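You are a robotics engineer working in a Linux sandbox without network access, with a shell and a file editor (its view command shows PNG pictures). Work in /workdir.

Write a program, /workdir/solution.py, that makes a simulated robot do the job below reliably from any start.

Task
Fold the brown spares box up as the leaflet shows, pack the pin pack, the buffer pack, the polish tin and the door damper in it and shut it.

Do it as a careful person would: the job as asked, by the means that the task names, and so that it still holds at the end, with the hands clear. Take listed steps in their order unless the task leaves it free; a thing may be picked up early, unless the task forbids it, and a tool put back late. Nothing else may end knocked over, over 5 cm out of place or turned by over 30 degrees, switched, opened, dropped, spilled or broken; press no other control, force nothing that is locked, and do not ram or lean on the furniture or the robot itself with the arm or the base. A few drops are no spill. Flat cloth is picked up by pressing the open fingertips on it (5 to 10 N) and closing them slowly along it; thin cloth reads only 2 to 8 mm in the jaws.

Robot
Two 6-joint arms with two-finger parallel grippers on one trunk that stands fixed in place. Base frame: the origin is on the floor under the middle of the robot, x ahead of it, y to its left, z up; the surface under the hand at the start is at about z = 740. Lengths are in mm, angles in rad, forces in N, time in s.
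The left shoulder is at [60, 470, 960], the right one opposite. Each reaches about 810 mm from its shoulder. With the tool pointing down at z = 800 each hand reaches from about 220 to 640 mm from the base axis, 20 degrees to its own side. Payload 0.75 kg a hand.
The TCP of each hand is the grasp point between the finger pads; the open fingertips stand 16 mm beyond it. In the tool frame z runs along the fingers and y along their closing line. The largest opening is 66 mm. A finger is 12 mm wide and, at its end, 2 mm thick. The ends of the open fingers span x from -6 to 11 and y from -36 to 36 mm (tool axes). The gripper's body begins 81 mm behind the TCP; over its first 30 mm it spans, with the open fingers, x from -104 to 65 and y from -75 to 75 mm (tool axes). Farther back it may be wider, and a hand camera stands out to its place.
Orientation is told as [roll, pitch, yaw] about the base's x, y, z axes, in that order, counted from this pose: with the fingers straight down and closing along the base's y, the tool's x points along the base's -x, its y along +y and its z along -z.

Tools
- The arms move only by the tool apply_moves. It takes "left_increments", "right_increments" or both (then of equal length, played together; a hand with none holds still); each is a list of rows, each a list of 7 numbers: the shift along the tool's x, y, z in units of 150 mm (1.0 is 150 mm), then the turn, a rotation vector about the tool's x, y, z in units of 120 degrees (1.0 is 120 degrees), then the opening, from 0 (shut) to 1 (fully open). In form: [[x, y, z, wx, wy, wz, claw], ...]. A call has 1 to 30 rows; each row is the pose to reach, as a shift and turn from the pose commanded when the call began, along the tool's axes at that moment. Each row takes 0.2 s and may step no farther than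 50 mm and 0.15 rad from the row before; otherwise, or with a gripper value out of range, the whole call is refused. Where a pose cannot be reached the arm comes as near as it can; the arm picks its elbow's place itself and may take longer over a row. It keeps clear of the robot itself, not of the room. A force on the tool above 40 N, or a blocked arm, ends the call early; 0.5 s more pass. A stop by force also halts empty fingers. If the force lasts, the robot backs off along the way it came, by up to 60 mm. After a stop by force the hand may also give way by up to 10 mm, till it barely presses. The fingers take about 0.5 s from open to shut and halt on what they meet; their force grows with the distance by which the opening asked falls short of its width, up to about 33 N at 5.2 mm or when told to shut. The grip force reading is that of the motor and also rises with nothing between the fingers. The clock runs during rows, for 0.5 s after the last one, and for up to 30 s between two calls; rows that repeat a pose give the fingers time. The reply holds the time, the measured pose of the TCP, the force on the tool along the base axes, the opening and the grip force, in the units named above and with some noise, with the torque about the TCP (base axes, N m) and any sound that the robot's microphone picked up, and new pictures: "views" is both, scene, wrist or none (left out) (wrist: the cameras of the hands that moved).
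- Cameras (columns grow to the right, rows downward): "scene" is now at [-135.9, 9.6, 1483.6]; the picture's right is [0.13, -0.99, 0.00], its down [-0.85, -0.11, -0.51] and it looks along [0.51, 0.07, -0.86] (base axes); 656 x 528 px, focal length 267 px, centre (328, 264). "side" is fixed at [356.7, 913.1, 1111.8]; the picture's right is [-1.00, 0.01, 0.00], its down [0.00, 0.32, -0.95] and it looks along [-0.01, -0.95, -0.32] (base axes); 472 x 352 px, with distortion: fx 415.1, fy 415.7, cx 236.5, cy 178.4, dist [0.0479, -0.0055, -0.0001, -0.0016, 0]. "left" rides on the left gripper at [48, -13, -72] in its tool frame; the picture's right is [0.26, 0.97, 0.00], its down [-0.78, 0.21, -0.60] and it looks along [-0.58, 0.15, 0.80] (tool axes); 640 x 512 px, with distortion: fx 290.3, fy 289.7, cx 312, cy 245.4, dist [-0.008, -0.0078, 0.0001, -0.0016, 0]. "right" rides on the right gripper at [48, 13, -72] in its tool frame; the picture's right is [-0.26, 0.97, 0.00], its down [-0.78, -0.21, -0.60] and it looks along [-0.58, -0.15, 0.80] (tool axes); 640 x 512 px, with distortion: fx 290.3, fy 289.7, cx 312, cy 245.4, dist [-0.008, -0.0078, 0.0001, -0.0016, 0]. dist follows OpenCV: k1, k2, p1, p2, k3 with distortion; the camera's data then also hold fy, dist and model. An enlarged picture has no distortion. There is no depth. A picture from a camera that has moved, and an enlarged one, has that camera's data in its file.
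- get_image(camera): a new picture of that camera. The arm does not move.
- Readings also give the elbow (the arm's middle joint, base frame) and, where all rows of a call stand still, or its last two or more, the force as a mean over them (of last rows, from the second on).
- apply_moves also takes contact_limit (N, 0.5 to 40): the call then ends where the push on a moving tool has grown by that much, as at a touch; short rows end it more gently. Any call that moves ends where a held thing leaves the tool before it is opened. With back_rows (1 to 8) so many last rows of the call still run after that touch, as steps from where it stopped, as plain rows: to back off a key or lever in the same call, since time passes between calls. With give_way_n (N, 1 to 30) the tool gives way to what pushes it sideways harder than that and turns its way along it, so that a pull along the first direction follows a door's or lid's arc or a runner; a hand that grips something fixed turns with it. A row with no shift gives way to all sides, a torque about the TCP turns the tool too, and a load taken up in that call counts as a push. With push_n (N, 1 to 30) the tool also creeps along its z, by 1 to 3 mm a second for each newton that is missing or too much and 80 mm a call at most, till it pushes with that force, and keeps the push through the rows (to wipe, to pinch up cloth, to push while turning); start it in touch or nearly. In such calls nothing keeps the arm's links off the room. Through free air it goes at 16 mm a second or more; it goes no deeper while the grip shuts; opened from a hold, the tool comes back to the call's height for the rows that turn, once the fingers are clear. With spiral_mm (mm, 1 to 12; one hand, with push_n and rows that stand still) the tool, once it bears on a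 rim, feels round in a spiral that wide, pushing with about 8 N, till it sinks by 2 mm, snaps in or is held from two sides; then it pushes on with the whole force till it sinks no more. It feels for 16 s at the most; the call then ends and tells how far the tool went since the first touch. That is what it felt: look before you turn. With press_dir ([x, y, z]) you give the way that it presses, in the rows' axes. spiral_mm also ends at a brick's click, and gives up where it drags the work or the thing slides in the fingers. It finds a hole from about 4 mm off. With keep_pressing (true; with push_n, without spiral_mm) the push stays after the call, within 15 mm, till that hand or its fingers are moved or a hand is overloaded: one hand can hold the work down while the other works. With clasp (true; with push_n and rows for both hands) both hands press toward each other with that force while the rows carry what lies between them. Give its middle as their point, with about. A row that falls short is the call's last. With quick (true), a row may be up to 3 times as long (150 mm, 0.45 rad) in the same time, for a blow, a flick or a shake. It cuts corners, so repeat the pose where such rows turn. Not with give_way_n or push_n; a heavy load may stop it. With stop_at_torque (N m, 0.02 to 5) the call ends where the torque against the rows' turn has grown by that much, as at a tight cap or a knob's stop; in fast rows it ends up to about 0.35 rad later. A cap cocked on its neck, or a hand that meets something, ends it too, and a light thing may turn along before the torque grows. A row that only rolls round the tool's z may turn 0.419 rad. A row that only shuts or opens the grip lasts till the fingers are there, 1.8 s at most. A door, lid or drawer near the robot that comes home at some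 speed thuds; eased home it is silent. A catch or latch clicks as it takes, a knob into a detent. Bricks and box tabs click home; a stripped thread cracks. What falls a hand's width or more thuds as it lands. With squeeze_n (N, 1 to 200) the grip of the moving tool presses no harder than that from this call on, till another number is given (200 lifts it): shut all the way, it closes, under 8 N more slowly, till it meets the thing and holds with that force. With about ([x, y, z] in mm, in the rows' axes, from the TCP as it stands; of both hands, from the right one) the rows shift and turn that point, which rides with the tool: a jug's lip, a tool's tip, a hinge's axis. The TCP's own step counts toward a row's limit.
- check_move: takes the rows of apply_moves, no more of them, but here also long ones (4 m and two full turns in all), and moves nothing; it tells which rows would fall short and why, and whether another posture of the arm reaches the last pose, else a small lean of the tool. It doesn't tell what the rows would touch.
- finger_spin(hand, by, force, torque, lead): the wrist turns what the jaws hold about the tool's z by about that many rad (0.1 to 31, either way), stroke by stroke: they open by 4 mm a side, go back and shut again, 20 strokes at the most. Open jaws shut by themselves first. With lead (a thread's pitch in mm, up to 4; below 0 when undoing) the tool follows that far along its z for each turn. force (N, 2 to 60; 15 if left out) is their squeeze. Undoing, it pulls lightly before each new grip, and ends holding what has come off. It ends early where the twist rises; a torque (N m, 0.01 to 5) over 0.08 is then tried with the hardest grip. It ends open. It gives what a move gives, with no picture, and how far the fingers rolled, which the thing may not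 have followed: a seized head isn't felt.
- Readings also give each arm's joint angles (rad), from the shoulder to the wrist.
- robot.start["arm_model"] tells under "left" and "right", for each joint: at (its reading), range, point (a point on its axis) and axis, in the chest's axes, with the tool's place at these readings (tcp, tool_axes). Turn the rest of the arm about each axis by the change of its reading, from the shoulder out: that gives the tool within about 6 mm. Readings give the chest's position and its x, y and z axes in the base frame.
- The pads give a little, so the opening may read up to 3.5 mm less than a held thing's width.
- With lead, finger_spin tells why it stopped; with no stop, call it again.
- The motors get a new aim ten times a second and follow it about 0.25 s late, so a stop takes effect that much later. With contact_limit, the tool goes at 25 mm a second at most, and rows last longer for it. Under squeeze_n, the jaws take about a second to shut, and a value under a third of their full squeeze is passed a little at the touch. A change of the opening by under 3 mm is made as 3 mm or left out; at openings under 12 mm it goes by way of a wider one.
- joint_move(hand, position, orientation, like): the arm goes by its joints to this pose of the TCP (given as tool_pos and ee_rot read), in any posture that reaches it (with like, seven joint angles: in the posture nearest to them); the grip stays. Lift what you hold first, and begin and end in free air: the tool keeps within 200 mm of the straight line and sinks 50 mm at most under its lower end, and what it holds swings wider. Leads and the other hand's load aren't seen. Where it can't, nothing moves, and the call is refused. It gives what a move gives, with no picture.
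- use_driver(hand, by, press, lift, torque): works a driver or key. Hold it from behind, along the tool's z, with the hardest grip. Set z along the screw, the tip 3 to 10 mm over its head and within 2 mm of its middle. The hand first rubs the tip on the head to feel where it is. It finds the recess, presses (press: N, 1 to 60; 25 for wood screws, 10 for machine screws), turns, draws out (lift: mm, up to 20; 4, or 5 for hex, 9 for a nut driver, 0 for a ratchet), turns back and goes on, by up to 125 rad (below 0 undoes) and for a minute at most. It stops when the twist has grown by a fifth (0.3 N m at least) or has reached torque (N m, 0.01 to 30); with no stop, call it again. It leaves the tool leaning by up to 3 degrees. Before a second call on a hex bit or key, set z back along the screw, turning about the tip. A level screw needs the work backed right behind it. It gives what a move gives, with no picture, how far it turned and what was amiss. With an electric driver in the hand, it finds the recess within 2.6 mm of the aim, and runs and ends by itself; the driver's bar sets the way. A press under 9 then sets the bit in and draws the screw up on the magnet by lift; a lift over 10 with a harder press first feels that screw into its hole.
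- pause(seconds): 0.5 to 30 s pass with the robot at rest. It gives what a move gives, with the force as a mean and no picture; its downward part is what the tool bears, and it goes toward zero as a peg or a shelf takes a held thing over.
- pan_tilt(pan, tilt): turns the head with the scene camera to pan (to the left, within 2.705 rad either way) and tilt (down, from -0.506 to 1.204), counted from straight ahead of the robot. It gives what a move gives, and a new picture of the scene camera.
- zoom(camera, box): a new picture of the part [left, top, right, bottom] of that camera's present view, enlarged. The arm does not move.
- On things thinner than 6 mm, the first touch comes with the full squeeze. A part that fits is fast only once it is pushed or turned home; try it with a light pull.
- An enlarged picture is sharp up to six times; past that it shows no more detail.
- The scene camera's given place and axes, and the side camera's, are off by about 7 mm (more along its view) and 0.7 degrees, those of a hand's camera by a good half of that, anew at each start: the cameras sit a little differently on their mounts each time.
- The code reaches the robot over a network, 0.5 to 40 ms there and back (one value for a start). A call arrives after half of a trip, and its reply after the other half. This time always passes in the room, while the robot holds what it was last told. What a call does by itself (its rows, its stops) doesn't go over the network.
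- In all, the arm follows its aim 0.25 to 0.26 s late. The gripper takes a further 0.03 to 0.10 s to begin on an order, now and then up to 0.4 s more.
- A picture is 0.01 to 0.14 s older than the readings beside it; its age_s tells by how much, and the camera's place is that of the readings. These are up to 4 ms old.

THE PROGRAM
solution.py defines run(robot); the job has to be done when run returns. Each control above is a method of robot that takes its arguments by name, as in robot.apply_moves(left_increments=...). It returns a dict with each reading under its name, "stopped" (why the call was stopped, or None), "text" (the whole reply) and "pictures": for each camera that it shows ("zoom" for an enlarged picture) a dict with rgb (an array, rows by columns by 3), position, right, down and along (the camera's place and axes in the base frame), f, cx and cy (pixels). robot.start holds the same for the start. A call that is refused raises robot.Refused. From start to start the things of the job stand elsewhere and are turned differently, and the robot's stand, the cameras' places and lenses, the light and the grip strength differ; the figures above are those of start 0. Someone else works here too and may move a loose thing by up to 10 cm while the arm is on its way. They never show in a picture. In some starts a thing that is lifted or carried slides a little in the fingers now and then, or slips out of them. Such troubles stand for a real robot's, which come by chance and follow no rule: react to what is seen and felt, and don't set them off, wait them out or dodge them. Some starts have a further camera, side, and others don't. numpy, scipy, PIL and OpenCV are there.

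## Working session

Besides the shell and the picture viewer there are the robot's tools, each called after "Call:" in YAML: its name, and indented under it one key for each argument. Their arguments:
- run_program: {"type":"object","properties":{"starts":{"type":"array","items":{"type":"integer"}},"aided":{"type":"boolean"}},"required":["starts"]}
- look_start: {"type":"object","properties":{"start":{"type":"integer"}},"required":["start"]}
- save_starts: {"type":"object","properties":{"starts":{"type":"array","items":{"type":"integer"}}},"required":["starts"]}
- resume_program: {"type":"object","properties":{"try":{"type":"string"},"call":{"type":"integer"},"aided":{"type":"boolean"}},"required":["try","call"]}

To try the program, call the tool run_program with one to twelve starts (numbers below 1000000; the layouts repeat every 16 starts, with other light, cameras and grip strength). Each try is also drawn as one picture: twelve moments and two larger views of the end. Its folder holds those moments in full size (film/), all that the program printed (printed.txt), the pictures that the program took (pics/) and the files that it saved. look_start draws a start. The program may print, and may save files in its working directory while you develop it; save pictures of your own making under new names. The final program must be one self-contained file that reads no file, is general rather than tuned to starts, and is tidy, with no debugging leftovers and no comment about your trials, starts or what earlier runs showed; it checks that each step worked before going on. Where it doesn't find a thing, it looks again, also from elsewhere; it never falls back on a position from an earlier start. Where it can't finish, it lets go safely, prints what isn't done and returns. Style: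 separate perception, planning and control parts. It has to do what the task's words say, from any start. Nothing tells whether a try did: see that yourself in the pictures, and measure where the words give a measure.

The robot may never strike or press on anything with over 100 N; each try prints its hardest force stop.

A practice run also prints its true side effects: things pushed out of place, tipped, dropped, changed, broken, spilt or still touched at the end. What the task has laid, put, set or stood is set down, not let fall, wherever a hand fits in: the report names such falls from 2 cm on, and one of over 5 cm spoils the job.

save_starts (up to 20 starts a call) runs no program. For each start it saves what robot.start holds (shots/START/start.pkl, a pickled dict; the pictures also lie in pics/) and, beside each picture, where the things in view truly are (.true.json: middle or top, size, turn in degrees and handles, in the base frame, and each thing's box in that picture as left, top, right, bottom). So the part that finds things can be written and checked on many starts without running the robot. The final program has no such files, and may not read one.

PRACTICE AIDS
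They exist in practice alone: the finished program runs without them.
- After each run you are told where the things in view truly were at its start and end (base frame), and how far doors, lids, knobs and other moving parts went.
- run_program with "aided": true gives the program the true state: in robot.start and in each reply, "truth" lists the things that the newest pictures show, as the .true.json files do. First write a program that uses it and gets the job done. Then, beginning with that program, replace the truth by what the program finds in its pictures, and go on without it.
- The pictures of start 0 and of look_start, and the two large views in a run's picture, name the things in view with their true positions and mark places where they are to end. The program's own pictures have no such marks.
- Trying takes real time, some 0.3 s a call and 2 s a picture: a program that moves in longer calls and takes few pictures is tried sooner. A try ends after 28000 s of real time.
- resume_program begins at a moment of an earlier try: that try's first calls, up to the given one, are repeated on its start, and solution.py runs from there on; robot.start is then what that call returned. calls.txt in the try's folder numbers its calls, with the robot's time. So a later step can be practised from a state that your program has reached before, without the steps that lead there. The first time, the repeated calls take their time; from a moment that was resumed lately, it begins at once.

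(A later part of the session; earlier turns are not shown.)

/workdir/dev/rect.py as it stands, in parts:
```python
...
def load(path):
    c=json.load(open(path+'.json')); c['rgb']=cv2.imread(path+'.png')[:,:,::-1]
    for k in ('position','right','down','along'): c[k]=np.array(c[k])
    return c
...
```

```bash
cd /workdir; cat dev/aid.py; cat dev/fake.py; cat dev/p.sh
```

```text
from core import *
import pickle
np.set_printoptions(precision=1,suppress=True,linewidth=200)
CAL11={'left':[8.6,-6.8,11.6,0,-21.9,-50],'right':[8.2,2.7,6.4,-14.8,-16.5,0]}
def proj(p,Xw):
    d=np.array(Xw)-p['position']; z=d@p['along']
    return p['cx']+p['f']*(d@p['right'])/z, p['cy']+p.get('fy',p['f'])*(d@p['down'])/z
class B(Hands):
    def __init__(s,robot,cal=CAL11):
        super().__init__(robot); s.truth={}; s.take(robot.start); s.L,s.R=s.left,s.right
        for a in (s.L,s.R): a.offset=np.array(cal[a.name])/1000; a.rebase()
    def sync(s):
        for a in (s.L,s.R): s.jump(a,*a.pose())
    def take(s,r):
        for t in r.get('truth') or []: s.truth[t['name'].replace('brown spares box ','')]=t
        odd=[k for k in r.get('text','').split('\n') if k and 'cx and cy' not in k and not k.startswith(('taken','left_','right_','chest','head pan','time:','left joints','right joints','truth','pictures'))]
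        if odd and s.verbose: print('>>',[k[:260] for k in odd[:3]])
        return super().take(r)
    verbose=True
    def look(s,at=None,h=110):
        if not hasattr(s,'sc'): s.sc=s.take(s.robot.get_image(camera='scene'))['pictures']['scene']
        if at is None: at=s.c if hasattr(s,'c') else vec(*s.truth['brown spares box']['centre'])
        u,v=proj(s.sc,at); H,W=s.sc['rgb'].shape[:2]; w=h*W/H; u=np.clip(u,w,W-w); v=np.clip(v,h,H-h)
        r=s.take(s.robot.zoom(camera='scene',box=[int(u-w),int(v-h),int(u+w),int(v+h)])); b=s.truth['brown spares box']
        s.c=vec(*b['centre'][:2],740); s.yaw=b['yaw']; s.cz=b['centre'][2]; s.B=turn(Z,b['yaw']); s.U,s.V=s.B[:,0],s.B[:,1]
        return {t['name'].replace('brown spares box ',''):t['now'] for t in r.get('truth') or [] if 'now' in t}
    def W(s,u,v,z=0): return s.c+s.B@vec(u,v,z)
    def loc(s,p): return s.B.T@(p-s.c)
def reach(a,p,R): return np.linalg.norm(p-R@TIP-R@Z*200-a.shoulder)
def dirv(n,th): t=np.radians(th); return n*np.cos(t)+Z*np.sin(t)
O=np.zeros(3)
def holdpose(a,pt,tmin=25,d=None,flip=1):
    d=level(pt-a.shoulder if d is None else d)
    for t in range(tmin,48):
        R=frame(d*tan(t)-Z,cross(Z,d)*flip)
        if reach(a,pt,R)<580: break
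    return R
def hold(b,a,pt,F=20,**k):
    R=holdpose(a,pt,**k); b.travel(a,pt+Z*110,R); b.move({a:[Aim(pt+Z*14,w=0)]}); b.settle(a,within=2)
    b.move({a:[Aim(pt),Aim(F=-Z*4)]},step=4,rest=2); b.bear(a,-Z*F)
def up(b,a,d=110):
    b.move({a:[Aim(F=O)]}); a.rebase(); b.move({a:[Aim(a.aim.p+Z*d)]})
def crease(b,a,h,name,Hh,n,L,ysign,P=16,lean=6,lat=0,T=6,top=170,dbg=True,strokes=1):
    t=cross(Z,n); y=n*np.sign(n@ysign); so=np.sign(y@n); t=t*np.sign(t@(Hh-a.shoulder))
    ori=lambda lat: frame(-Z-n*tan(lean)+t*tan(lat),y)
    while reach(a,Hh+n*(L-25),ori(lat))>582: lat+=1
    R=ori(lat)
    at=lambda d,z,w=66: Hh+n*d+Z*z-R[:,1]*so*w/2
    def ang(tag):
        if not dbg: return
        g=b.look(Hh,30).get(name); p=a.finger(so)-Hh
        print(tag,g,'dzt',vec(p@n,p[2],p@t),'F',vec(a.force@n,a.force[2],a.force@t),'h',h.force,b.c[:2],b.cz,b.yaw); return g
    F0=h.aim.F
    def arc(r,th,w=66,f=0):
        x=np.radians(th); return Aim(at(r*np.cos(x),r*np.sin(x),w),w=w,F=dirv(n,th+90)*f)
    b.travel(a,at(L+5,110),R); b.move({a:[Aim(at(L+5,12),w=66)]})
    for k in range(strokes+1):
        b.settle(a)
        b.move({a:[Aim(at(L+5,-1.5)),Aim(F=-Z*3)]},step=4,rest=2); b.bear(a,-Z*5,tries=2); z0=a.aim.p[2]-at(0,0)[2]
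        b.move({a:[Aim(at(L,z0)),Aim(F=-Z*4-n*P)],h:[Aim(F=F0+n*P*.3),Aim(F=F0+n*P*.6)]},step=3,rest=2); ang('in')
        L1=(a.finger(so)-Hh)@n
        if k<strokes:
            b.move({a:[Aim(at(L1-L+L*np.cos(np.radians(th)),z0+L*np.sin(np.radians(th))),F=-n*P+Z*fz) for th,fz in ((0,1),(8,2),(16,1),(24,0),(32,-1))]},step=3); ang('first')
            b.move({a:[Aim(F=O)],h:[Aim(F=F0)]}); a.rebase()
            b.move({a:[Aim(a.aim.p+Z*8),Aim(at(L+9,L*.7)),Aim(at(L+5,12))]},step=10); ang('off')
    b.move({a:[Aim(at(L1-L+L*d,z0+L*z),F=-n*P*f) for d,z,f in ((1,0,1),(.95,.25,.9),(.83,.5,.8),(.62,.68,.6),(.35,.8,.45))]},step=3); ang('60')
    r=L-8; f=T*L/r
    b.move({a:[arc(r,90,f=f),arc(r,112,50,f=f)],h:[Aim(F=F0+n*f*.6)]},step=5); ang('112')
    def now(): p=a.finger(so)-Hh; return np.degrees(np.arctan2(p[2],p@n))%360+1
    for i in range(8):
        th=now()
        if th>top-3 or np.linalg.norm(a.force)>27: break
        th2=min(top,th+14)
        if i and th<last+8: f=min(f+4,22)
        last=th
        b.move({a:[arc(r,th2,40,f)],h:[Aim(F=F0+n*min(12,f*.7*np.sin(np.radians(th))))]},step=5,rest=2); ang('push %.0f'%f)
    b.take(b.robot.pause(seconds=6))
    b.move({a:[arc(r,th,40) for th in (150,125,100,80,60) if th<top],h:[Aim(F=F0)]},step=6); ang('back')
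    up(b,a); ang('end')
def shift(b,c1,yaw1,spots,F=9):
    c1=vec(*c1[:2],740); dy=(yaw1-b.yaw+180)%360-180; paths={}; c0=b.c; B0=b.B
    at=lambda uv,f: c0+(c1-c0)*f+turn(Z,dy*f)@B0@vec(*uv,1.3)
    for a,uv in spots.items():
        far=max((at(uv,0),at(uv,1)),key=lambda p:np.linalg.norm(p-a.shoulder)); R=holdpose(a,far,tmin=5)
        b.travel(a,at(uv,0)+Z*110,R)
    b.move({a:[Aim(at(uv,0)+Z*14,w=0)] for a,uv in spots.items()}); b.settle(*spots,within=2)
    b.move({a:[Aim(at(uv,0)),Aim(F=-Z*3)] for a,uv in spots.items()},step=4,rest=2)
    for a in spots: b.bear(a,-Z*F)
    n=int(max(np.linalg.norm(at(uv,1)-at(uv,0)) for uv in spots.values())/8)+1
    for a,uv in spots.items():
        e=a.aim.p-at(uv,0)
        paths[a]=[Aim(at(uv,i/n)+e,F=F*(.55*unit(at(uv,i/n+.01)-at(uv,i/n))-Z)) for i in range(n+1)]
    b.move(paths,step=10,rest=2); print('drag',[(a.pose()[0]-a.aim.p,a.force) for a in spots])
    b.move({a:[Aim(F=O)] for a in spots})
    for a in spots: a.rebase()
    b.move({a:[Aim(a.aim.p+Z*110)] for a in spots}); b.look(); print('shifted',b.c,b.yaw)
def ears(b,su):
    D=-b.U*su; side=('right' if su>0 else 'left')
    def kit(a,sv):
        E=-b.V*sv; H=b.W(96.5*su,78.2*sv); y=D*np.sign(D@X)*sv; lat=22
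        ori=lambda lat: frame(-Z+E*tan(lat),y)
        while reach(a,H+D*15+E*24+Z*30,ori(lat))>580: lat+=1
        R=ori(lat)
        return (lambda d,e,w,z=30,F=O: Aim(H+D*(d-w/2)+E*e+Z*z,R,w,F)),H,E,np.sign(y@D)
    def ang(tag,a,k):
        g=b.look(k[1],30); p=a.finger(k[3])-k[1]
        print(tag,g.get(side+' front ear'),g.get(side+' back ear'),g.get(side+' side'),'dez',vec(p@D,p@k[2],p[2]),a.force,a.width,a.grip,b.c[:2],b.yaw)
    def sweep(a,k,d):
        at=k[0]; s=at(-20,-34,4,110); b.travel(a,s.p,s.R,4); b.move({a:[at(-20,-34,4)]}); b.settle(a,within=2)
        b.move({a:[at(10,-36,30),at(27,-22,50),at(33,0,54)]},step=6)
        b.move({a:[at(31,28,44)]},step=6); ang('in',a,k)
        b.move({a:[at(d+3,30,d+6),at(d,30,d+2)]},step=3,rest=3); ang('pinch',a,k)
    kl,kr=kit(b.L,-1),kit(b.R,1)
    s=kl[0](-20,-34,4,110); b.travel(b.L,s.p,s.R,4)
    s=kr[0](15,30,40,110); b.travel(b.R,s.p,s.R,40); b.move({b.R:[kr[0](15,30,40,25)]}); b.settle(b.R); b.move({b.R:[kr[0](0,30,0,25)]},rest=3); ang('grip',b.R,kr)
    sweep(b.L,kl,24); b.take(b.robot.pause(seconds=4)); at=kl[0]
    b.move({b.L:[at(28,28,36),at(30,28,42,72),at(15,36,34,72),at(15,36,34,32)]},step=8); b.settle(b.L); b.move({b.L:[at(0,36,0,32)]},rest=3); ang('regrip',b.L,kl)
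    b.move({b.R:[kr[0](12,30,24,25),kr[0](12,20,24,110)]})
    sweep(b.R,kr,17); b.take(b.robot.pause(seconds=4)); at=kr[0]
    b.move({b.R:[at(26,28,36),at(28,26,42,110)]},step=10); at=kl[0]; b.move({b.L:[at(12,36,24,32),at(12,30,24,110)]}); ang('done',b.L,kl)
def front(b,a,h,path):
    n=-b.V; Hh=b.W(0,-81.5); L=107; P=14; y=n*np.sign(n@Y); so=np.sign(y@n); F0=h.aim.F
    ori=lambda lean: frame(-Z-n*tan(lean),y)
    R=ori(12)
    at=lambda d,z,w=66: Hh+n*d+Z*z-R[:,1]*so*w/2
    def ang(tag):
        g=b.look(Hh+Z*30,22); p=a.finger(so)-Hh; q=a.finger(-so)-Hh
        print(tag,*[round(g.get(k,-99)) for k in ('front wall','wall top','inner wall','left front ear','right front ear','left side','right side')],'o',*vec(-p@n,p[2]).round().astype(int),'i',*vec(-q@n,q[2]).round().astype(int),'F',*vec(a.force@n,a.force[2],a.grip).round().astype(int),b.c[1],b.cz)
    b.travel(a,at(L+5,110),R); b.move({a:[Aim(at(L+5,12),w=66)]})
    for k in range(2):
        b.settle(a)
        b.move({a:[Aim(at(L+5,-1.5)),Aim(F=-Z*3)]},step=4,rest=2); b.bear(a,-Z*5,tries=2); z0=a.aim.p[2]-at(0,0)[2]
        b.move({a:[Aim(at(L,z0)),Aim(F=-Z*4-n*P)],h:[Aim(F=F0+n*P*.3),Aim(F=F0+n*P*.6)]},step=3,rest=2)
        L1=(a.finger(so)-Hh)@n
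        if k==0:
            b.move({a:[Aim(at(L1-L+L*np.cos(np.radians(th)),z0+L*np.sin(np.radians(th))),F=-n*P+Z*fz) for th,fz in ((0,1),(8,2),(16,1),(24,0),(30,-1))]},step=4)
            b.move({a:[Aim(F=O)],h:[Aim(F=F0)]}); a.rebase()
            b.move({a:[Aim(a.aim.p+Z*8),Aim(at(L+9,L*.6)),Aim(at(L+5,12))]},step=10); P=10
    b.move({a:[Aim(at(L1-L+L*d,z0+L*z),F=-n*P*f) for d,z,f in ((1,0,1),(.95,.25,.9),(.83,.5,.8),(.62,.68,.6),(.35,.8,.45),(.1,.85,.4))]},step=5)
    b.move({a:[Aim(at(100,85),F=O)],h:[Aim(F=F0)]})
    def tips(d,z,lean,w,F=(0,0)):
        Q=ori(lean); return Aim(Hh-n*d+Z*z+Q[:,1]*so*w/2,Q,w,-n*F[0]+Z*F[1])
    b.move({a:[Aim(at(100,125)),tips(-100,125,23,30),tips(-100,60,23,30)]})
    b.move({a:[tips(-70,66,23,40,(2,2)),tips(-40,88,23,50,(3,2)),tips(-2,98,23,60,(4,0))]},step=6); ang('upright')
    for t in path:
        b.move({a:[tips(*t)]},step=4,rest=1); ang(t[:2])
        if b.last and abs(a.force[2])>24: return
    b.settle(a); ang('low')
    for sq,f in ((15,0),(22,0),(200,0),(200,8),(200,14)):
        b.move({a:[Aim(Hh-n*6+Z*5,w=0,F=n*f)]},rest=6,squeeze_n=sq); print([k for k in b.last['text'].split('\n') if 'sound' in k or 'click' in k or 'heard' in k]); ang('shut %d %d'%(sq,f))
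        if a.width<11: break
    b.move({a:[Aim(w=40,F=O)]},rest=2); ang('open')
def sounds(b):
    return [k for k in b.last['text'].split('\n') if not any(w in k for w in ('left_','right_','chest','head pan','time:','joints allow'))]
def show(b,tag,names,at,h=30,*more):
    g=b.look(at,h); print(tag,*[round(g.get(k,-99)) for k in names],'|',*more,'|',*b.c[:2].astype(int),b.cz,b.yaw); return g
def ri(*v): return ' '.join('%d'%round(x) for x in v)
def seat(b,a):
    R=holdpose(a,b.W(0,-77,53),tmin=5,d=b.V); pt=b.W(0,-77,54)
    b.travel(a,pt+Z*60,R); b.move({a:[Aim(pt+Z*10,w=0)]}); b.settle(a)
    b.move({a:[Aim(pt),Aim(F=-Z*4)]},step=4,rest=2)
    b.bear(a,-Z*16); up(b,a,40)
def back(b,a,h):
    n=b.V; Hh=b.W(-30,81.6); L=246.4; P=14; y=n*np.sign(n@Y); so=np.sign(y@n); F0=h.aim.F
    def at(d,z,lean=12,F=O,w=66):
        R=frame(-Z-n*tan(lean),y); return Aim(Hh+n*d+Z*z-R[:,1]*so*w/2,R,w,F)
    def arc(r,th,lean,F=O): return at(r*np.cos(np.radians(th)),r*np.sin(np.radians(th)),lean,F)
    def ang(tag): p=a.finger(so)-Hh; show(b,tag,('back wall','lid','lid flap'),b.W(0,190,60),45,ri(p@n,p[2]),'F',ri(a.force@n,a.force[2]))
    s=at(L+5,110); b.travel(a,s.p,s.R); b.move({a:[at(L+5,12)]}); b.settle(a)
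    b.move({a:[at(L+5,-1.5),Aim(F=-Z*3)]},step=4,rest=2); b.bear(a,-Z*5,tries=2); z0=a.aim.p[2]-at(0,0).p[2]
    b.move({a:[at(L,z0),Aim(F=-Z*4-n*P)],h:[Aim(F=F0+n*P*.5)]},step=3,rest=2); L1=(a.finger(so)-Hh)@n
    b.move({a:[at(L1-L+L*np.cos(np.radians(th)),z0+L*np.sin(np.radians(th)),F=-dirv(n,th)*P+dirv(n,th+90)*2) for th in (0,4,8,14,20)]},step=6)
    b.move({a:[Aim(F=O)],h:[Aim(F=F0)]}); a.rebase()
    b.move({a:[at(L+15,90),at(L+15,8,40)]}); ang('off'); b.settle(a,within=2)
    def carry(th,depth): e=L*dirv(X,th)-depth*dirv(X,47); return at(e[0],e[2],40)
    b.move({a:[at(L-10,4,40)]+[carry(th,d) for th,d in ((10,56),(20,54),(33,51),(47,48))]},step=10); ang('47')
    b.move({a:[arc(r,th,l) for r,th,l in ((200,58,35),(198,70,30),(198,85,22),(198,103,20))]},step=12,rest=2); ang('up')
    b.move({a:[arc(r,th,l) for r,th,l in ((213,80,22),(209,65,30),(205,50,35),(215,38,40),(275,38,40))]}); ang('back')
def tongs(b,a,kind,su=0):
    if kind=='wing': n=b.U*su; rho=150; y=-n*np.sign(n@X); name=('right' if su>0 else 'left')+' lid wing'; H0=b.W(92.3*su,81.6); lean0=20
    else: n=b.V; rho=188; y=n*np.sign(n@Y); name='lid flap'; H0=b.W(0,81.6+16); lean0=12
    so=np.sign(y@n); L=42.7
    H=lambda beta: H0+rho*dirv(b.V,beta)
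    def pair(I,O_,beta=0,F=(0,0)):
        I,O_=(n*p[0]+Z*p[1] for p in (I,O_)); e=unit(O_-I); R=frame(n*e[2]-Z*(e@n),e*so)
        return Aim(H(beta)+(I+O_)/2,R,np.linalg.norm(O_-I),-n*F[0]-Z*F[1])
    def edge(ia,phi,depth,beta=0,F=(0,0),gap=0):
        D=vec(L*np.cos(np.radians(phi))-ia,L*np.sin(np.radians(phi))-1.35); r=np.linalg.norm(D); dl=np.arcsin(depth/r); t=np.arctan2(D[1],D[0])-dl
        w=min(66,r*np.cos(dl)-depth*.05+1.35*np.sin(np.radians(phi))+gap)
        return pair((ia,1.35),(ia+w*np.cos(t),1.35+w*np.sin(t)),beta,F)
    def ang(tag):
        o,i=(a.finger(k)-H(0) for k in (so,-so)); show(b,tag,(name,'lid','back wall'),b.W(su*100,190,20),36,'i',ri(i@n,i[2]),'o',ri(o@n,o[2]),'F',ri(a.force@n,a.force[2],a.grip))
    d0=58.7*np.sin(np.radians(lean0)); b0=13 if kind=='wing' else 8
    s=pair((-16,70),(50,70),62); b.travel(a,s.p,s.R,66)
    b.move({a:[edge(-16,0,d0*f,be,gap=20) for be,f in ((62,.3),(45,.7),(30,1),(b0,1))]},step=15); b.settle(a,within=2); ang('down')
    b.move({a:[edge(-16,0,d0,b0,(3,1),-1)]},rest=2)
    b.move({a:[edge(-16,ph,20,b0*(1-ph/40),(3,2),-1) for ph in (10,20,30,40)]},step=3); ang('40')
    b.move({a:[edge(-16,ph,d,0,(2,7),-1) for ph,d in ((40,20),(55,20),(70,22),(85,26),(100,30),(112,33))]},step=3); ang('112')
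    if kind=='wing':
        b.move({a:[edge(-16,90,28,0,(0,2)),edge(-30,70,28,0,(0,2),2),edge(-48,70,32,0,(0,2))]},step=5); ang('slid')
        b.move({a:[edge(-48,ph,d,0,(0,8)) for ph,d in ((70,32),(90,25),(110,16))]+[pair((-48,1.35),(-17,25),0,(0,8))]},step=3); ang('125')
        b.move({a:[pair((-54,8),(-25,18),0,(0,5)),pair((-56,6),(-30,7),0,(0,8))]},step=3,rest=2); ang('flat')
    b.take(b.robot.pause(seconds=5))
    ia=-48 if kind=='wing' else -16
    if kind=='wing': b.move({a:[pair((-52,6),(-17,27))]},step=6)
    b.move({a:[pair((ia,3),(ia+66,6),be) for be in (0,15,30,45,62)]},step=15); b.move({a:[Aim(a.aim.p+Z*50)]}); ang('end')
def feasible(a,p,R):
    if reach(a,p,R)>583: return False
    q=a.posture(p,R); return bool((q>a.chain.limits[:,0]+.15).all() and (q<a.chain.limits[:,1]-.15).all())
def tow(b,a,c1,yaw1=180):
    c1=vec(*c1,740); c0=b.c; dy=(yaw1-b.yaw+180)%360-180; B0=b.B
    def at(f,z,w,t):
        Q=turn(Z,dy*f)@B0; return Aim(c0+(c1-c0)*f+Q@vec(0,-78.2,z),frame(-Z+Q[:,1]*0-Q[:,0]*tan(t),-Q[:,1]),w)
    t=next(t for t in range(0,40,2) if all(reach(a,*at(f,z,0,t)[:2])<582 for f,z in ((0,32),(1,32),(0,90),(1,90))))
    s=at(0,90,30,t); b.travel(a,s.p,s.R,30); b.settle(a,within=2); b.move({a:[at(0,32,30,t)]}); b.settle(a,within=2); b.move({a:[Aim(w=0)]},rest=3,squeeze_n=200); w=a.width
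    b.move({a:[at(1,32,0,t)]},step=14); b.settle(a,within=2); b.move({a:[Aim(w=22)]},rest=2); b.move({a:[at(1,90,22,t)]}); b.look(); print('towed',t,w,b.c,b.yaw)
SPOTS={'pin pack':(-37,-22,0),'polish tin':(-37,42,0),'buffer pack':(37,-26,0),'door damper':(37,35,90)}
def pack(b,a,name):
    t=b.truth[name]; c=vec(*t['centre'][:2],748); wd=t['size'][1]; u,v,rot=SPOTS[name]; goal=b.W(u,v,8+2.7); best=None
    for yaw in (np.arange(0,360,30) if 'tin' in name else (t['yaw'],t['yaw']+180)):
        for yaw2 in (b.yaw+90+rot,b.yaw+270+rot):
            for tilt in (0,8,-8,16,-16,24,-24):
                R1,R2=(turn(Z,y)@turn(Y,tilt)@DOWN for y in (yaw,yaw2))
                if all(feasible(a,p+Z*h,R) for p,R in ((c,R1),(goal,R2)) for h in (0,70)):
                    cost=abs(tilt)*8+abs(a.posture(c,R1)[5]-a.posture(goal,R2)[5])*20+abs(a.posture(c,R1)[5])*5
                    if best is None or cost<best[0]: best=cost,R1,R2,tilt
                    break
    _,R1,R2,tilt=best
    b.travel(a,c+Z*75,R1,min(66,wd+24)); b.move({a:[Aim(c+Z*25)]}); b.settle(a,within=1.5); b.move({a:[Aim(c)]},step=10); b.settle(a,within=1.5)
    b.move({a:[Aim(w=0)]},rest=7,squeeze_n=10); w0=a.width; g=a.grip
    b.move({a:[Aim(c+Z*70)]},step=15); b.move({a:a.route(goal+Z*68,R2)},step=30,swing=.12); b.move({a:[Aim(goal+Z*8)]},step=12); b.settle(a,within=1.5)
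    b.move({a:[Aim(goal-Z*1.5)]},step=4,rest=1); w1=a.width; f=a.force
    b.move({a:[Aim(w=w1+10)]},rest=3); b.move({a:[Aim(goal+Z*70)]}); b.look(h=40); t=b.truth[name]
    print(name,'tilt',tilt,'w',w0,w1,'grip',g,f,'at',b.loc(vec(*t['centre'])),t['yaw'],t['tilt'])
def lidpt(b,u,v,bb,bl,z=1.35):
    return b.W(u,81.6,1.35)+51*dirv(b.V,bb)+(v-132.6)*dirv(b.V,bb+bl)+z*dirv(b.V,bb+bl+90)
def flatten(b,a,u,v,R,F=18):
    g=b.look(b.W(0,200,50),40); bb,bl=g.get('back wall',15),g.get('lid',5); print('lid',bb,bl)
    s=lidpt(b,u,v,bb,bl,25); b.travel(a,vec(*s[:2],max(s[2]+20,850)),R,0); b.move({a:[Aim(s,w=0)]}); b.settle(a,within=2)
    b.move({a:[Aim(lidpt(b,u,v,bb*f,bl*f,0)) for f in (1,.8,.6,.4,.2)]+[Aim(b.W(u,v,10))]},step=8); b.settle(a,within=2)
    b.move({a:[Aim(b.W(u,v,1.3)),Aim(F=-Z*4)]},step=4,rest=2); b.bear(a,-Z*F)
    print('held',b.loc(a.pose()[0]),b.look(h=45).get('back wall'),b.c,b.cz,b.yaw,b.truth['brown spares box']['tilt'])
def crease2(b,a,h,name,Hh,n,L,ysign,P=16,lean=6,late=6,lat=0,T=6,top=170,wait=6):
    t=cross(Z,n); y=n*np.sign(n@ysign); so=np.sign(y@n); t=t*np.sign(t@(Hh-a.shoulder))
    ori=lambda lat,lean=lean: frame(-Z-n*tan(lean)+t*tan(lat),y)
    while reach(a,Hh+n*(L-25),ori(lat))>582: lat+=1
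    def at(d,z,w=66,F=O,lean=lean):
        R=ori(lat,lean); return Aim(Hh+n*d+Z*z-R[:,1]*so*w/2,R,w,F)
    def ang(tag):
        p=a.finger(so)-Hh; show(b,tag,(name,'lid','back wall'),Hh,30,ri(p@n,p[2]),'F',ri(a.force@n,a.force[2]),'h',ri(*h.force))
    F0=h.aim.F
    def arc(r,th,w=66,f=0):
        x=np.radians(th); return at(r*np.cos(x),r*np.sin(x),w,dirv(n,th+90)*f,np.interp(th,(80,125),(lean,late)))
    s=at(L+5,110); b.travel(a,s.p,s.R); b.move({a:[at(L+5,12)]})
    for k in range(2):
        b.settle(a)
        b.move({a:[at(L+5,-1.5),Aim(F=-Z*3)]},step=4,rest=2); b.bear(a,-Z*5,tries=2); z0=a.aim.p[2]-at(0,0).p[2]
        b.move({a:[at(L,z0,F=-Z*5),Aim(F=-Z*4-n*P)],h:[Aim(F=F0+n*P*.3),Aim(F=F0+n*P*.6)]},step=3,rest=2)
        L1=(a.finger(so)-Hh)@n
        if k==0:
            b.move({a:[at(L1-L+L*np.cos(np.radians(th)),z0+L*np.sin(np.radians(th)),F=-n*P+Z*fz) for th,fz in ((0,1),(8,2),(16,1),(24,0),(32,-1))]},step=3); ang('first')
            b.move({a:[Aim(F=O)],h:[Aim(F=F0)]}); a.rebase()
            b.move({a:[Aim(a.aim.p+Z*8),at(L+9,L*.7),at(L+5,12)]},step=10); ang('off')
    b.move({a:[at(L1-L+L*d,z0+L*z,F=-n*P*f) for d,z,f in ((1,0,1),(.95,.25,.9),(.83,.5,.8),(.62,.68,.6),(.35,.8,.45))]},step=3); ang('60')
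    r=L-8; f=T*L/r
    b.move({a:[arc(r,90,f=f),arc(r,min(top,112),50,f=f)],h:[Aim(F=F0+n*f*.6)]},step=5)
    def now(): p=a.finger(so)-Hh; return np.degrees(np.arctan2(p[2],p@n))%360+1
    for i in range(8):
        th=now()
        if th>top-3 or np.linalg.norm(a.force)>27: break
        th2=min(top,th+20)
        if i and th<last+8: f=min(f+4,22)
        last=th
        b.move({a:[arc(r,th2,30,f)],h:[Aim(F=F0+n*min(12,f*.7*np.sin(np.radians(th))))]},step=5,rest=2)
    ang('top %.0f'%f)
    if wait: b.take(b.robot.pause(seconds=wait))
    b.move({a:[arc(r,th,30) for th in (150,125,100,80,60) if th<top],h:[Aim(F=F0)]},step=6)
    up(b,a); ang('end')
ALL=('back wall','lid','lid flap','left lid wing','right lid wing','left back ear','right back ear')
def raise_lid(b,a):
    n=b.V; Hh=b.W(0,81.6,1.35); L=203.8; y=n*np.sign(n@Y); so=np.sign(y@n)
    def at(d,z,lean=12,F=O,w=66,side=1):
        R=frame(-Z-n*tan(lean),y); return Aim(Hh+n*d+Z*z-R[:,1]*so*w/2*side,R,w,F)
    def arc(r,th,lean,F=O): return at(r*np.cos(np.radians(th)),r*np.sin(np.radians(th)),lean,F)
    def ang(tag): p=a.finger(so)-Hh; show(b,tag,ALL,b.W(0,120,60),50,ri(p@n,p[2]),'F',ri(a.force@n,a.force[2]))
    s=at(L+30,110,15,w=50,side=0); b.travel(a,s.p,s.R,50); b.move({a:[at(L+7,30,15,w=50,side=0)]}); b.settle(a,within=2)
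    b.move({a:[Aim(w=0)]},rest=4,squeeze_n=200); print(a.width)
    b.move({a:[at(L-1,56,6,w=0),at(L-13,86,-3,w=0)]},step=8); ang('lifted')
    b.move({a:[Aim(w=50)]},rest=2); b.move({a:[at(L-13,130,5,w=66,side=0),at(L+35,90,25),at(L+30,8,40)]}); b.settle(a,within=2); ang('off')
    def carry(th,depth): e=L*dirv(X,th)-depth*dirv(X,47); return at(e[0],e[2],40)
    b.move({a:[at(L-10,4,40)]+[carry(th,d) for th,d in ((12,52),(20,50),(33,48),(47,45))]},step=10); ang('47')
    b.move({a:[arc(r,th,l) for r,th,l in ((160,58,35),(158,70,30),(158,85,22),(158,106,22))]},step=12,rest=8); ang('up')
    b.move({a:[arc(r,th,l) for r,th,l in ((170,80,22),(170,65,30),(168,50,35),(178,38,40),(290,34,40))]}); ang('back')
def shut(b,a,h):
    n=b.V; y=n*np.sign(n@Y); Hh=b.W(0,81.6,1.35)
    def at(bb,bl,s,lean=40,off=3.5,F=O): return Aim(lidpt(b,0,132.6+s,bb,bl,-off),frame(-Z-n*tan(lean),y),0,F)
    def ang(tag): p=a.pose()[0]-Hh; show(b,tag,ALL,b.W(0,20,60),40,ri(p@n,p[2]),'F',ri(a.force@n,a.force[2]))
    b.move({a:[at(20,0,175,45),at(30,5,110,45,12)]})
    b.move({a:[at(45,10,90,45),at(70,10,75,45),at(90,10,70,45)]},step=10); ang('10')
    for bl,s,l in ((30,78,42),(50,90,40),(65,100,38),(75,108,36),(83,112,35),(89,115,35)):
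        b.move({a:[at(90,bl,s,l,1.5)]},step=6,rest=1); ang(bl)
    b.bear(a,-Z*8); ang('8N'); b.bear(a,-Z*16); ang('16N')
    b.move({a:[Aim(F=O)]}); a.rebase(); b.move({a:[Aim(a.aim.p+Z*20)]},step=4); ang('20up'); b.move({a:[Aim(a.aim.p+Z*100+n*60)]},step=8); ang('free')
def shut(b,a,h):
    n=b.V; y=n*np.sign(n@Y); Hh=b.W(0,81.6,1.35)
    def at(bb,bl,s,lean=40,off=3.5,F=O): return Aim(lidpt(b,0,132.6+s,bb,bl,-off),frame(-Z-n*tan(lean),y),0,F)
    def ang(tag): p=a.pose()[0]-Hh; show(b,tag,ALL,b.W(0,20,60),40,ri(p@n,p[2]),'F',ri(a.force@n,a.force[2]),'h',ri(*b.loc(h.pose()[0])[1:],h.force@n))
    s=at(30,5,150,45,12); b.travel(a,s.p,s.R,0)
    b.move({a:[at(45,10,110,45),at(70,10,75,45),at(90,10,70,45)]},step=10); ang('10')
    b.move({a:[at(90,bl,s,l,1.5) for bl,s,l in ((30,78,42),(50,85,40),(60,90,38))]},step=6,rest=1); ang(60)
    b.move({h:[Aim(F=O)]}); h.rebase(); b.move({h:[Aim(b.W(0,-92,66)),Aim(b.W(0,-92,84))]},step=8); ang('let go')
    b.move({a:[at(90,67,93,38,1.5)]}); b.settle(h)
    b.move({h:[Aim(b.W(0,-64,84))]},step=4,rest=1); ang('tuck')
    b.move({a:[at(90,73,96,37,1.5),at(90,79,99,36,1.5)],h:[Aim(b.W(0,-68,71)),Aim(b.W(0,-72,63))]},step=4,rest=1); ang('in')
    b.move({h:[Aim(b.W(0,-95,66))]},step=8); ang('away')
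    for bl,s,l in ((84,105,35),(89,110,35)):
        b.move({a:[at(90,bl,s,l,1.5)]},step=4,rest=1); ang(bl)
    b.bear(a,-Z*8); ang('8N'); b.bear(a,-Z*18); ang('18N')
    b.move({a:[Aim(F=O)]}); a.rebase(); b.move({a:[Aim(a.aim.p+Z*20)]},step=4); ang('20up'); b.move({a:[Aim(a.aim.p+Z*100+n*60)]},step=8); ang('free')

def flappt(b,bl,al,r,off=3.3): return lidpt(b,0,285.4,91,bl-1,0)+r*dirv(b.V,90+bl+al)-off*dirv(b.V,180+bl+al)
def shut(b,a,h):
    n=b.V; y=n*np.sign(n@Y); Hh=b.W(0,81.6,1.35)
    def at(bb,bl,s,lean=40,off=3.5,F=O): return Aim(lidpt(b,0,132.6+s,bb,bl,-off),frame(-Z-n*tan(lean),y),0,F)
    def ang(tag): p=a.pose()[0]-Hh; show(b,tag,ALL[:3],b.W(0,20,60),40,ri(p@n,p[2]),'F',ri(a.force@n,a.force[2]),'h',ri(*b.loc(h.pose()[0])[1:],h.force@n))
    s=at(20,0,190,45); b.travel(a,s.p,s.R,0); b.move({a:[at(30,5,130,45,15)]})
    b.move({a:[at(45,10,110,45),at(70,10,75,45),at(90,10,70,45)]},step=10)
    b.move({a:[at(90,bl,s,l,1.5) for bl,s,l in ((30,78,42),(50,85,40))]},step=6,rest=1); ang(50)
    b.move({h:[Aim(F=O)]}); h.rebase(); b.move({h:[Aim(b.W(0,-110,70)),Aim(b.W(0,-110,115))]},step=12)
    b.move({a:[at(90,61,90,38,1.5)]},step=6); b.settle(h); ang('let go')
    b.move({h:[Aim(flappt(b,60,al,32)) for al in (45,65,85)]},step=5,rest=1); ang('85')
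    b.move({h:[Aim(flappt(b,60,103,32))]},step=4,rest=1); ang('103')
    b.move({a:[at(90,bl+1,s,37,1.5) for bl,s in ((66,93),(73,96),(79,99))],h:[Aim(flappt(b,*k)) for k in ((66,106,30),(73,104,27),(79,98,19))]},step=4,rest=1); ang('in')
    b.move({h:[Aim(b.W(0,-95,66))]},step=8); ang('away')
    for bl,s,l in ((84,105,35),(89,110,35)):
        b.move({a:[at(90,bl,s,l,1.5)]},step=4,rest=1); ang(bl)
    b.bear(a,-Z*10); ang('10N'); b.take(b.robot.pause(seconds=8))
    b.move({a:[Aim(F=O)]}); a.rebase(); b.move({a:[Aim(a.aim.p+Z*20)]},step=4); ang('20up'); b.move({a:[Aim(a.aim.p+Z*100+n*60)]},step=8); ang('free')
import pickle, numpy as np
import core, aid
from core import *
class FB(aid.B):
    verbose=False
    def __init__(s,c=(410,-70),yaw=180):
        class Rb: pass
        r=Rb(); r.start=pickle.load(open('/workdir/shots/11/start.pkl','rb')); r.pause=lambda seconds: s.last
        super().__init__(r); s.c=vec(*c,740); s.yaw=yaw; s.cz=741; s.B=turn(Z,yaw); s.U,s.V=s.B[:,0],s.B[:,1]; s.log={s.L:[],s.R:[]}
    def look(s,*a,**k): return {}
    def jump(s,a,p,R): a.q=a.sent=a.posture(p,R); a.aim=Aim(p,R,a.claw,np.zeros(3))
    def settle(s,*a,**k): pass
    def bear(s,a,F,**k): a.aim=a.aim._replace(F=F)
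    def play(s,scripts,rest=0,**o):
        for a,rows in scripts.items():
            for q,w in rows: s.log[a].append(q)
            a.sent,a.claw=rows[-1]; a.width=a.claw; a.q=a.joints(a.aim.p,a.aim.R,a.sent)
    def report(s,tag):
        for a,l in s.log.items():
            if l:
                l=np.array(l); print(tag,a.name,'min',np.degrees(l.min(0)).round(),'max',np.degrees(l.max(0)).round(),'OVER' if (l.min(0)<a.chain.limits[:,0]).any() or (l.max(0)>a.chain.limits[:,1]).any() else '')
        s.log={s.L:[],s.R:[]}
aid.show=lambda *a,**k:{}
#!/bin/bash
# print last run
d=$(ls -d /workdir/runs/* | sort -V | tail -1); echo $d; cut -c1-${1:-260} $d/printed.txt; ls $d/pics | grep png | grep -v ^000 | sed 's/.png//' | tr '\n' ' '
```

```bash
cd /workdir; for r in 027 031 033 036 038 040 043 044 045; do echo "=== $r"; cat runs/${r}_start11/solution.py; done
```

```text
=== 027
import sys; sys.path.insert(0,'/workdir/dev')
from aid import *
def run(robot):
    b=B(robot); b.sync(); b.look()
    b.travel(b.R,vec(400,-300,900),frame(-Z,X))
    hold(b,b.L,b.W(40,-15,1.3),F=18)
    crease(b,b.R,b.L,'left side',b.W(-96.5,0),-b.U,51,X,T=7,top=140)
    up(b,b.L); b.look()
    shift(b,(405,-70),180,{b.L:(0,-150),b.R:(0,170)})
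    hold(b,b.L,b.W(-35,-20,1.3),F=18,d=-Y)
    crease(b,b.R,b.L,'right side',b.W(96.5,0),b.U,51,X,T=7,top=140)
    up(b,b.L); b.look()
=== 031
import sys; sys.path.insert(0,'/workdir/dev')
from aid import *
def run(robot):
    b=B(robot); b.sync(); b.look()
    ears(b,1); b.look(); ears(b,-1)
    b.travel(b.L,vec(380,200,900),frame(-Z,Y))
    b.travel(b.R,vec(380,-300,900),frame(-Z,X)); print(b.look(h=45))
=== 033
import sys; sys.path.insert(0,'/workdir/dev')
from aid import *
def run(robot):
    b=B(robot); b.sync(); b.look()
    hold(b,b.R,b.W(0,52,1.3),F=18,d=b.V*-1,tmin=42)
    path=((16,95,23,60,(5,-2)),(30,86,23,60,(4,-4)),(38,74,20,66,(2,-5)),(40,62,16,66,(0,-6)),(40,50,12,66,(-2,-7)),(38,39,8,56,(-3,-7)),(34,29,4,46,(-4,-6)),(28,19,0,36,(-3,-3)),(26,12,0,34,(0,0)),(26,5,0,34,(0,0)))
    try: front(b,b.L,b.R,path)
    except Blocked: pass
    up(b,b.L)
    b.travel(b.L,vec(380,200,900),frame(-Z,Y))
    up(b,b.R); b.travel(b.R,vec(380,-300,900),frame(-Z,X)); print(b.look(h=45))
=== 036
import sys; sys.path.insert(0,'/workdir/dev')
from aid import *
def run(robot):
    b=B(robot); b.sync(); b.look()
    seat(b,b.L); b.look()
    hold(b,b.L,b.W(0,5,1.3),F=16,tmin=15); b.look()
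    back(b,b.R,b.L)
    up(b,b.L,30); hold(b,b.L,b.W(0,45,1.3),F=18,tmin=15); b.look()
    try: tongs(b,b.R,'wing',1)
    except Blocked: pass
    b.travel(b.R,vec(380,-400,1000),frame(-Z,X)); up(b,b.L)
    b.travel(b.L,vec(380,200,900),frame(-Z,Y)); print(b.look(h=55))
=== 038
import sys; sys.path.insert(0,'/workdir/dev')
from aid import *
def run(robot):
    b=B(robot); b.sync(); b.look(vec(400,50,740),250); up(b,b.L)
    b.travel(b.R,vec(330,-420,1000),frame(-Z,X)); b.look()
    tow(b,b.L,(365,45))
    b.travel(b.L,vec(300,400,950),frame(-Z,Y)); b.look(vec(420,250,740),80); print(b.truth.keys())
    for n in ('polish tin','pin pack','door damper','buffer pack'): pack(b,b.L,n)
    tow(b,b.L,(390,125))
    b.travel(b.L,vec(330,330,950),frame(-Z,Y)); print(b.look(h=55))
=== 040
import sys; sys.path.insert(0,'/workdir/dev')
from aid import *
def run(robot):
    b=B(robot); b.sync(); b.look(); L,R=b.L,b.R
    d=level(b.W(45,200)-L.shoulder)
    flatten(b,L,45,200,frame(d*tan(27)-Z,d))
    crease2(b,R,L,'lid flap',b.W(-45,285.4),b.V,42.6,Y,lean=8,late=20,top=165)
    crease2(b,R,L,'left lid wing',b.W(-92.3,225),-b.U,42.7,X,top=168)
    b.travel(R,vec(330,-350,950),frame(-Z,X))
    up(b,L); print(b.look(h=55))
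    flatten(b,L,-40,205,frame(-Y*tan(32)-Z,Y))
    crease2(b,R,L,'right lid wing',b.W(92.3,225),b.U,42.7,X,top=168)
    b.travel(R,vec(330,-350,950),frame(-Z,X))
    up(b,L); b.travel(L,vec(330,330,950),frame(-Z,Y)); print(b.look(h=55))
=== 043
import sys; sys.path.insert(0,'/workdir/dev')
from aid import *
def run(robot):
    b=B(robot); b.sync(); b.look(); L,R=b.L,b.R
    d=level(b.W(45,200)-L.shoulder)
    flatten(b,L,45,200,frame(d*tan(27)-Z,d))
    crease2(b,R,L,'lid flap',b.W(-45,285.4),b.V,42.6,Y,lean=8,late=20,top=102,wait=0)
    crease2(b,R,L,'left lid wing',b.W(-92.3,225),-b.U,42.7,X,top=168)
    b.travel(R,vec(330,-350,950),frame(-Z,X))
    up(b,L)
    flatten(b,L,-40,205,frame(-Y*tan(32)-Z,Y))
    crease2(b,R,L,'right lid wing',b.W(92.3,225),b.U,42.7,X,top=168)
    b.travel(R,vec(330,-350,950),frame(-Z,X))
    up(b,L); b.look()
    tow(b,L,(385,45))
    pt=b.W(0,-79,54); Q=frame(b.V*tan(35)-Z,-b.V)
    b.travel(L,pt+Z*50,Q,0); b.move({L:[Aim(pt+Z*10,w=0)]}); b.settle(L)
    b.move({L:[Aim(pt),Aim(F=-Z*4)]},step=4,rest=2); b.bear(L,-Z*15); print(b.loc(L.pose()[0]))
    try:
        raise_lid(b,R); shut(b,R,L)
    except Blocked: up(b,R)
    b.travel(R,vec(330,-350,950),frame(-Z,X))
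    up(b,L); b.travel(L,vec(330,330,950),frame(-Z,Y)); print(b.look(h=40)); robot.pause(seconds=20); print(b.look(h=30))
=== 044
import sys; sys.path.insert(0,'/workdir/dev')
from aid import *
def run(robot):
    b=B(robot); b.sync(); b.look(); L,R=b.L,b.R
    pt=b.W(0,-79,54); Q=frame(b.V*tan(35)-Z,-b.V)
    b.travel(L,pt+Z*50,Q,0); b.move({L:[Aim(pt+Z*10,w=0)]}); b.settle(L)
    b.move({L:[Aim(pt),Aim(F=-Z*4)]},step=4,rest=2); b.bear(L,-Z*15); print(b.loc(L.pose()[0]))
    try:
        raise_lid(b,R); shut(b,R,L)
    except Blocked: up(b,R)
    b.travel(R,vec(330,-350,950),frame(-Z,X))
    up(b,L); b.travel(L,vec(330,330,950),frame(-Z,Y)); print(b.look(h=40)); robot.pause(seconds=20); print(b.look(h=30))
=== 045
import sys; sys.path.insert(0,'/workdir/dev')
from aid import *
P3=[(-130,35,0,240),(-90,10,-15,240),(-60,30,25,300),(-20,-10,-20,230),(20,-10,20,330),(60,30,-25,300),(90,10,15,240),(130,35,0,240)]
def feas(a,p,R):
    if not 250<reach(a,p,R)<575: return False
    q=a.posture(p,R); return bool((q>a.chain.limits[:,0]+.15).all() and (q<a.chain.limits[:,1]-.15).all())
def views(a,c):
    s=1 if a.name=='left' else -1; d=level(c-a.shoulder); out=[]
    for roll,tilt,lean,dist in P3:
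        R=turn(cross(d,Z),tilt)@turn(d,lean)@turn(Z,roll)@frame(-Z,cross(Z,d))
        look=R@unit(vec(-.5,.15*s,.85)); p=c-look*dist-R@(vec(48,-13*s,-72)-TIP)
        p[0]=np.clip(p[0],270,430); p[2]=max(p[2],850); n=0
        while not feas(a,p,R) and n<40:
            p=p+10*level(vec(330,a.shoulder[1]*.5,0)-p); n+=1
        if n<40: out.append((p,R))
    return out
def run(robot):
    b=B(robot,{'left':[0]*6,'right':[0]*6}); L,R=b.L,b.R; out={'start':{k:v for k,v in robot.start.items() if k!='pictures'},'views':[],'tips':[]}
    park=lambda a: b.travel(a,vec(330,a.shoulder[1],1000),frame(-Z,Y))
    park(L); park(R)
    r=b.take(robot.pan_tilt(pan=0,tilt=0.95)); b.sc=out['scene']=r['pictures']['scene']
    def zoom(pts):
        q=np.array([proj(b.sc,p) for p in pts]); m=(q.min(0)+q.max(0))/2; H,W=b.sc['rgb'].shape[:2]; h=max(np.ptp(q[:,1]),np.ptp(q[:,0])*H/W)/2; h=min(max(h,44),H/2); w=h*W/H
        u=np.clip(m[0],w,W-w); v=np.clip(m[1],h,H-h); return b.take(robot.zoom(camera='scene',box=[int(u-w),int(v-h),int(u+w),int(v+h)]))
    out['table']=zoom([vec(x,y,740) for x in (150,700) for y in (-560,480)])['pictures']['zoom']
    out['truth']=dict(b.truth); t=b.truth['brown spares box']; b.c=vec(*t['centre'][:2],740); b.B=turn(Z,t['yaw'])
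    out['blank']=zoom([b.W(u,v) for u in (-160,160) for v in (-205,340)])['pictures']['zoom']
    out['items']=zoom([vec(*b.truth[n]['centre'])+vec(i,j,0) for n in SPOTS for i in (-50,50) for j in (-50,50)])['pictures']['zoom']
    c=b.W(0,60)
    for a in (L,R):
        for p,Q in views(a,c):
            b.travel(a,p,Q); b.move({a:[Aim(p)]},rest=1,views='wrist'); out['views'].append((a.name,a.q.copy(),b.last['pictures'][a.name],b.last[a.name+'_tool_pos'],b.last[a.name+'_ee_rot']))
        for p,Q in ([(vec(400,90,795),frame(-Z,Y)),(vec(380,-70,795),frame(-Z-Y*.6,X))] if a is L else [(vec(420,-60,795),frame(-Z,X)),(vec(390,-250,795),frame(-Z,Y))]):
            b.travel(a,p+Z*60,Q); b.move({a:[Aim(p)]},rest=1); r=zoom([p]); out['tips'].append((a.name,a.q.copy(),a.width,r['pictures']['zoom']))
        b.move({a:[Aim(p+Z*80)]}); park(a)
    pickle.dump(out,open('data.pkl','wb'))
```

```bash
cd /workdir
cat dev/mont.py; python3 - <<'E'
import pickle,cv2,numpy as np
T=[]
for s in (8,12,14,3,1,11):
    d=pickle.load(open(f'runs/045_start{s}/data.pkl','rb')); print(s,d['table']['rgb'].shape,d['table']['f'],d['blank']['f'],d['items']['f'],d['table']['position'])
    T.append(cv2.resize(d['table']['rgb'],(620,500)))
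cv2.imwrite('/tmp/m.png',np.vstack([np.hstack(T[:3]),np.hstack(T[3:])])[...,::-1])
print(d['truth'])
E
```

```text
import sys
from PIL import Image, ImageDraw
import os
def mont(files,cols=3,out='/tmp/m.png',w=None):
    ims=[Image.open(f).convert('RGB') for f in files]
    if w: ims=[im.resize((w,int(im.height*w/im.width)),Image.LANCZOS) for im in ims]
    W=max(i.width for i in ims);H=max(i.height for i in ims)
    rows=(len(ims)+cols-1)//cols
    M=Image.new('RGB',(W*min(cols,len(ims)),H*rows))
    for k,(im,f) in enumerate(zip(ims,files)):
        ImageDraw.Draw(im).text((3,3),os.path.basename(f),fill=(255,255,0))
        M.paste(im,((k%cols)*W,(k//cols)*H))
    M.save(out)
if __name__=='__main__':
    cols=int(sys.argv[1]); w=int(sys.argv[2]) or None
    mont(sys.argv[3:],cols,w=w)
8 (528, 656, 3) 487.2 998.1 1533.7 [-1.2950e+02  1.0000e-01  1.4898e+03]
12 (528, 656, 3) 487.1 920.6 1292.7 [-1.2950e+02  1.0000e-01  1.4897e+03]
14 (528, 656, 3) 486.3 879.6 1819.2 [-129.4    0.  1489.9]
3 (528, 656, 3) 486.7 997.3 1504.1 [-1.2960e+02 -2.0000e-01  1.4896e+03]
1 (528, 656, 3) 486.3 935.7 1505.5 [-129.6    0.  1489.8]
11 (528, 656, 3) 487.4 960.3 1603.6 [-1.2960e+02 -1.0000e-01  1.4896e+03]
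{'brown spares box': {'name': 'brown spares box', 'centre': [359.0, 10.0, 741.0], 'size': [193.0, 163.0, 3.0], 'yaw': 178.0, 'tilt': 0, 'foot_top_z': [740.0, 743.0]}, 'pin pack': {'name': 'pin pack', 'centre': [294.0, 256.0, 750.0], 'size': [62.0, 40.0, 20.0], 'yaw': 78.0, 'tilt': 0, 'foot_top_z': [740.0, 760.0]}, 'inside': {'name': 'brown spares box inside', 'top': [359.0, 9.0, 743.0], 'size': [166.0, 126.0], 'yaw': 178.0}, 'buffer pack': {'name': 'buffer pack', 'centre': [474.0, 258.0, 749.0], 'size': [55.0, 36.0, 18.0], 'yaw': 151.0, 'tilt': 0, 'foot_top_z': [740.0, 758.0]}, 'polish tin': {'name': 'polish tin', 'centre': [575.0, 207.0, 749.0], 'size': [47.0, 47.0, 19.0], 'yaw': -77.0, 'tilt': 0, 'foot_top_z': [740.0, 759.0]}, 'door damper': {'name': 'door damper', 'centre': [378.0, 284.0, 748.0], 'size': [69.0, 20.0, 17.0], 'yaw': -62.0, 'tilt': 0, 'foot_top_z': [740.0, 757.0]}, 'back wall': {'name': 'brown spares box back wall', 'centre': [356.0, -97.0, 741.0], 'moves': 'turns', 'axis': [-1.0, 0.03, 0.0], 'pivot': [357.0, -71.0, 741.0], 'now': -0.0, 'shut_open': [90.0, 0.0]}, 'right side': {'name': 'brown spares box right side', 'centre': [237.0, 14.0, 741.0], 'moves': 'turns', 'axis': [0.03, 1.0, 0.0], 'pivot': [262.0, 13.0, 741.0], 'now': 0.0, 'shut_open': [90.0, 0.0]}, 'front wall': {'name': 'brown spares box front wall', 'centre': [362.0, 118.0, 741.0], 'moves': 'turns', 'axis': [1.0, -0.03, 0.0], 'pivot': [361.0, 92.0, 741.0], 'now': -0.0, 'shut_open': [90.0, 0.0]}, 'left side': {'name': 'brown spares box left side', 'centre': [481.0, 7.0, 741.0], 'moves': 'turns', 'axis': [-0.03, -1.0, 0.0], 'pivot': [455.0, 8.0, 741.0], 'now': 0.0, 'shut_open': [90.0, 0.0]}, 'right back ear': {'name': 'brown spares box right back ear', 'centre': [234.0, -93.0, 741.0], 'handles':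 [[237.0, -115.0, 741.0]], 'moves': 'turns', 'axis': [-1.0, 0.03, 0.0], 'pivot': [234.0, -64.0, 741.0], 'now': 0.0, 'shut_open': [90.0, 0.0]}, 'wall top': {'name': 'brown spares box wall top', 'centre': [363.0, 146.0, 741.0], 'moves': 'turns', 'axis': [1.0, -0.03, 0.0], 'pivot': [363.0, 143.0, 741.0], 'now': -0.0, 'shut_open': [90.0, 0.0]}, 'left back ear': {'name': 'brown spares box left back ear', 'centre': [478.0, -100.0, 741.0], 'handles': [[467.0, -121.0, 741.0]], 'moves': 'turns', 'axis': [-1.0, 0.03, 0.0], 'pivot': [479.0, -71.0, 741.0], 'now': 0.0, 'shut_open': [90.0, 0.0]}, 'right front ear': {'name': 'brown spares box right front ear', 'centre': [240.0, 121.0, 741.0], 'handles': [[245.0, 144.0, 741.0]], 'moves': 'turns', 'axis': [1.0, -0.03, 0.0], 'pivot': [238.0, 92.0, 741.0], 'now': -0.0, 'shut_open': [90.0, 0.0]}, 'left front ear': {'name': 'brown spares box left front ear', 'centre': [484.0, 114.0, 741.0], 'handles': [[474.0, 137.0, 741.0]], 'moves': 'turns', 'axis': [1.0, -0.03, 0.0], 'pivot': [484.0, 85.0, 741.0], 'now': -0.0, 'shut_open': [90.0, 0.0]}, 'inner wall': {'name': 'brown spares box inner wall', 'centre': [363.0, 175.0, 741.0], 'handles': [[364.0, 192.0, 741.0]], 'moves': 'turns', 'axis': [1.0, -0.03, 0.0], 'pivot': [363.0, 150.0, 741.0], 'now': -0.0, 'shut_open': [90.0, 0.0]}, 'lid flap': {'name': 'brown spares box lid flap', 'centre': [350.0, -296.0, 741.0], 'handles': [[350.0, -310.0, 741.0]], 'moves': 'turns', 'axis': [-1.0, 0.03, 0.0], 'pivot': [351.0, -275.0, 741.0], 'now': 0.0, 'shut_open': [90.0, 0.0]}, 'lid': {'name': 'brown spares box lid', 'centre': [353.0, -199.0, 741.0], 'moves': 'turns', 'axis': [-1.0, 0.03, 0.0], 'pivot': [355.0, -122.0, 741.0], 'now': 0.0, 'shut_open': [90.0, 0.0]}, 'right lid wing': {'name': 'brown spares box right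 lid wing', 'centre': [241.0, -199.0, 741.0], 'handles': [[226.0, -210.0, 741.0]], 'moves': 'turns', 'axis': [0.03, 1.0, 0.0], 'pivot': [261.0, -196.0, 741.0], 'now': 0.0, 'shut_open': [90.0, 0.0]}, 'left lid wing': {'name': 'brown spares box left lid wing', 'centre': [464.0, -205.0, 741.0], 'handles': [[479.0, -218.0, 741.0]], 'moves': 'turns', 'axis': [-0.03, -1.0, 0.0], 'pivot': [445.0, -202.0, 741.0], 'now': 0.0, 'shut_open': [90.0, 0.0]}}
```

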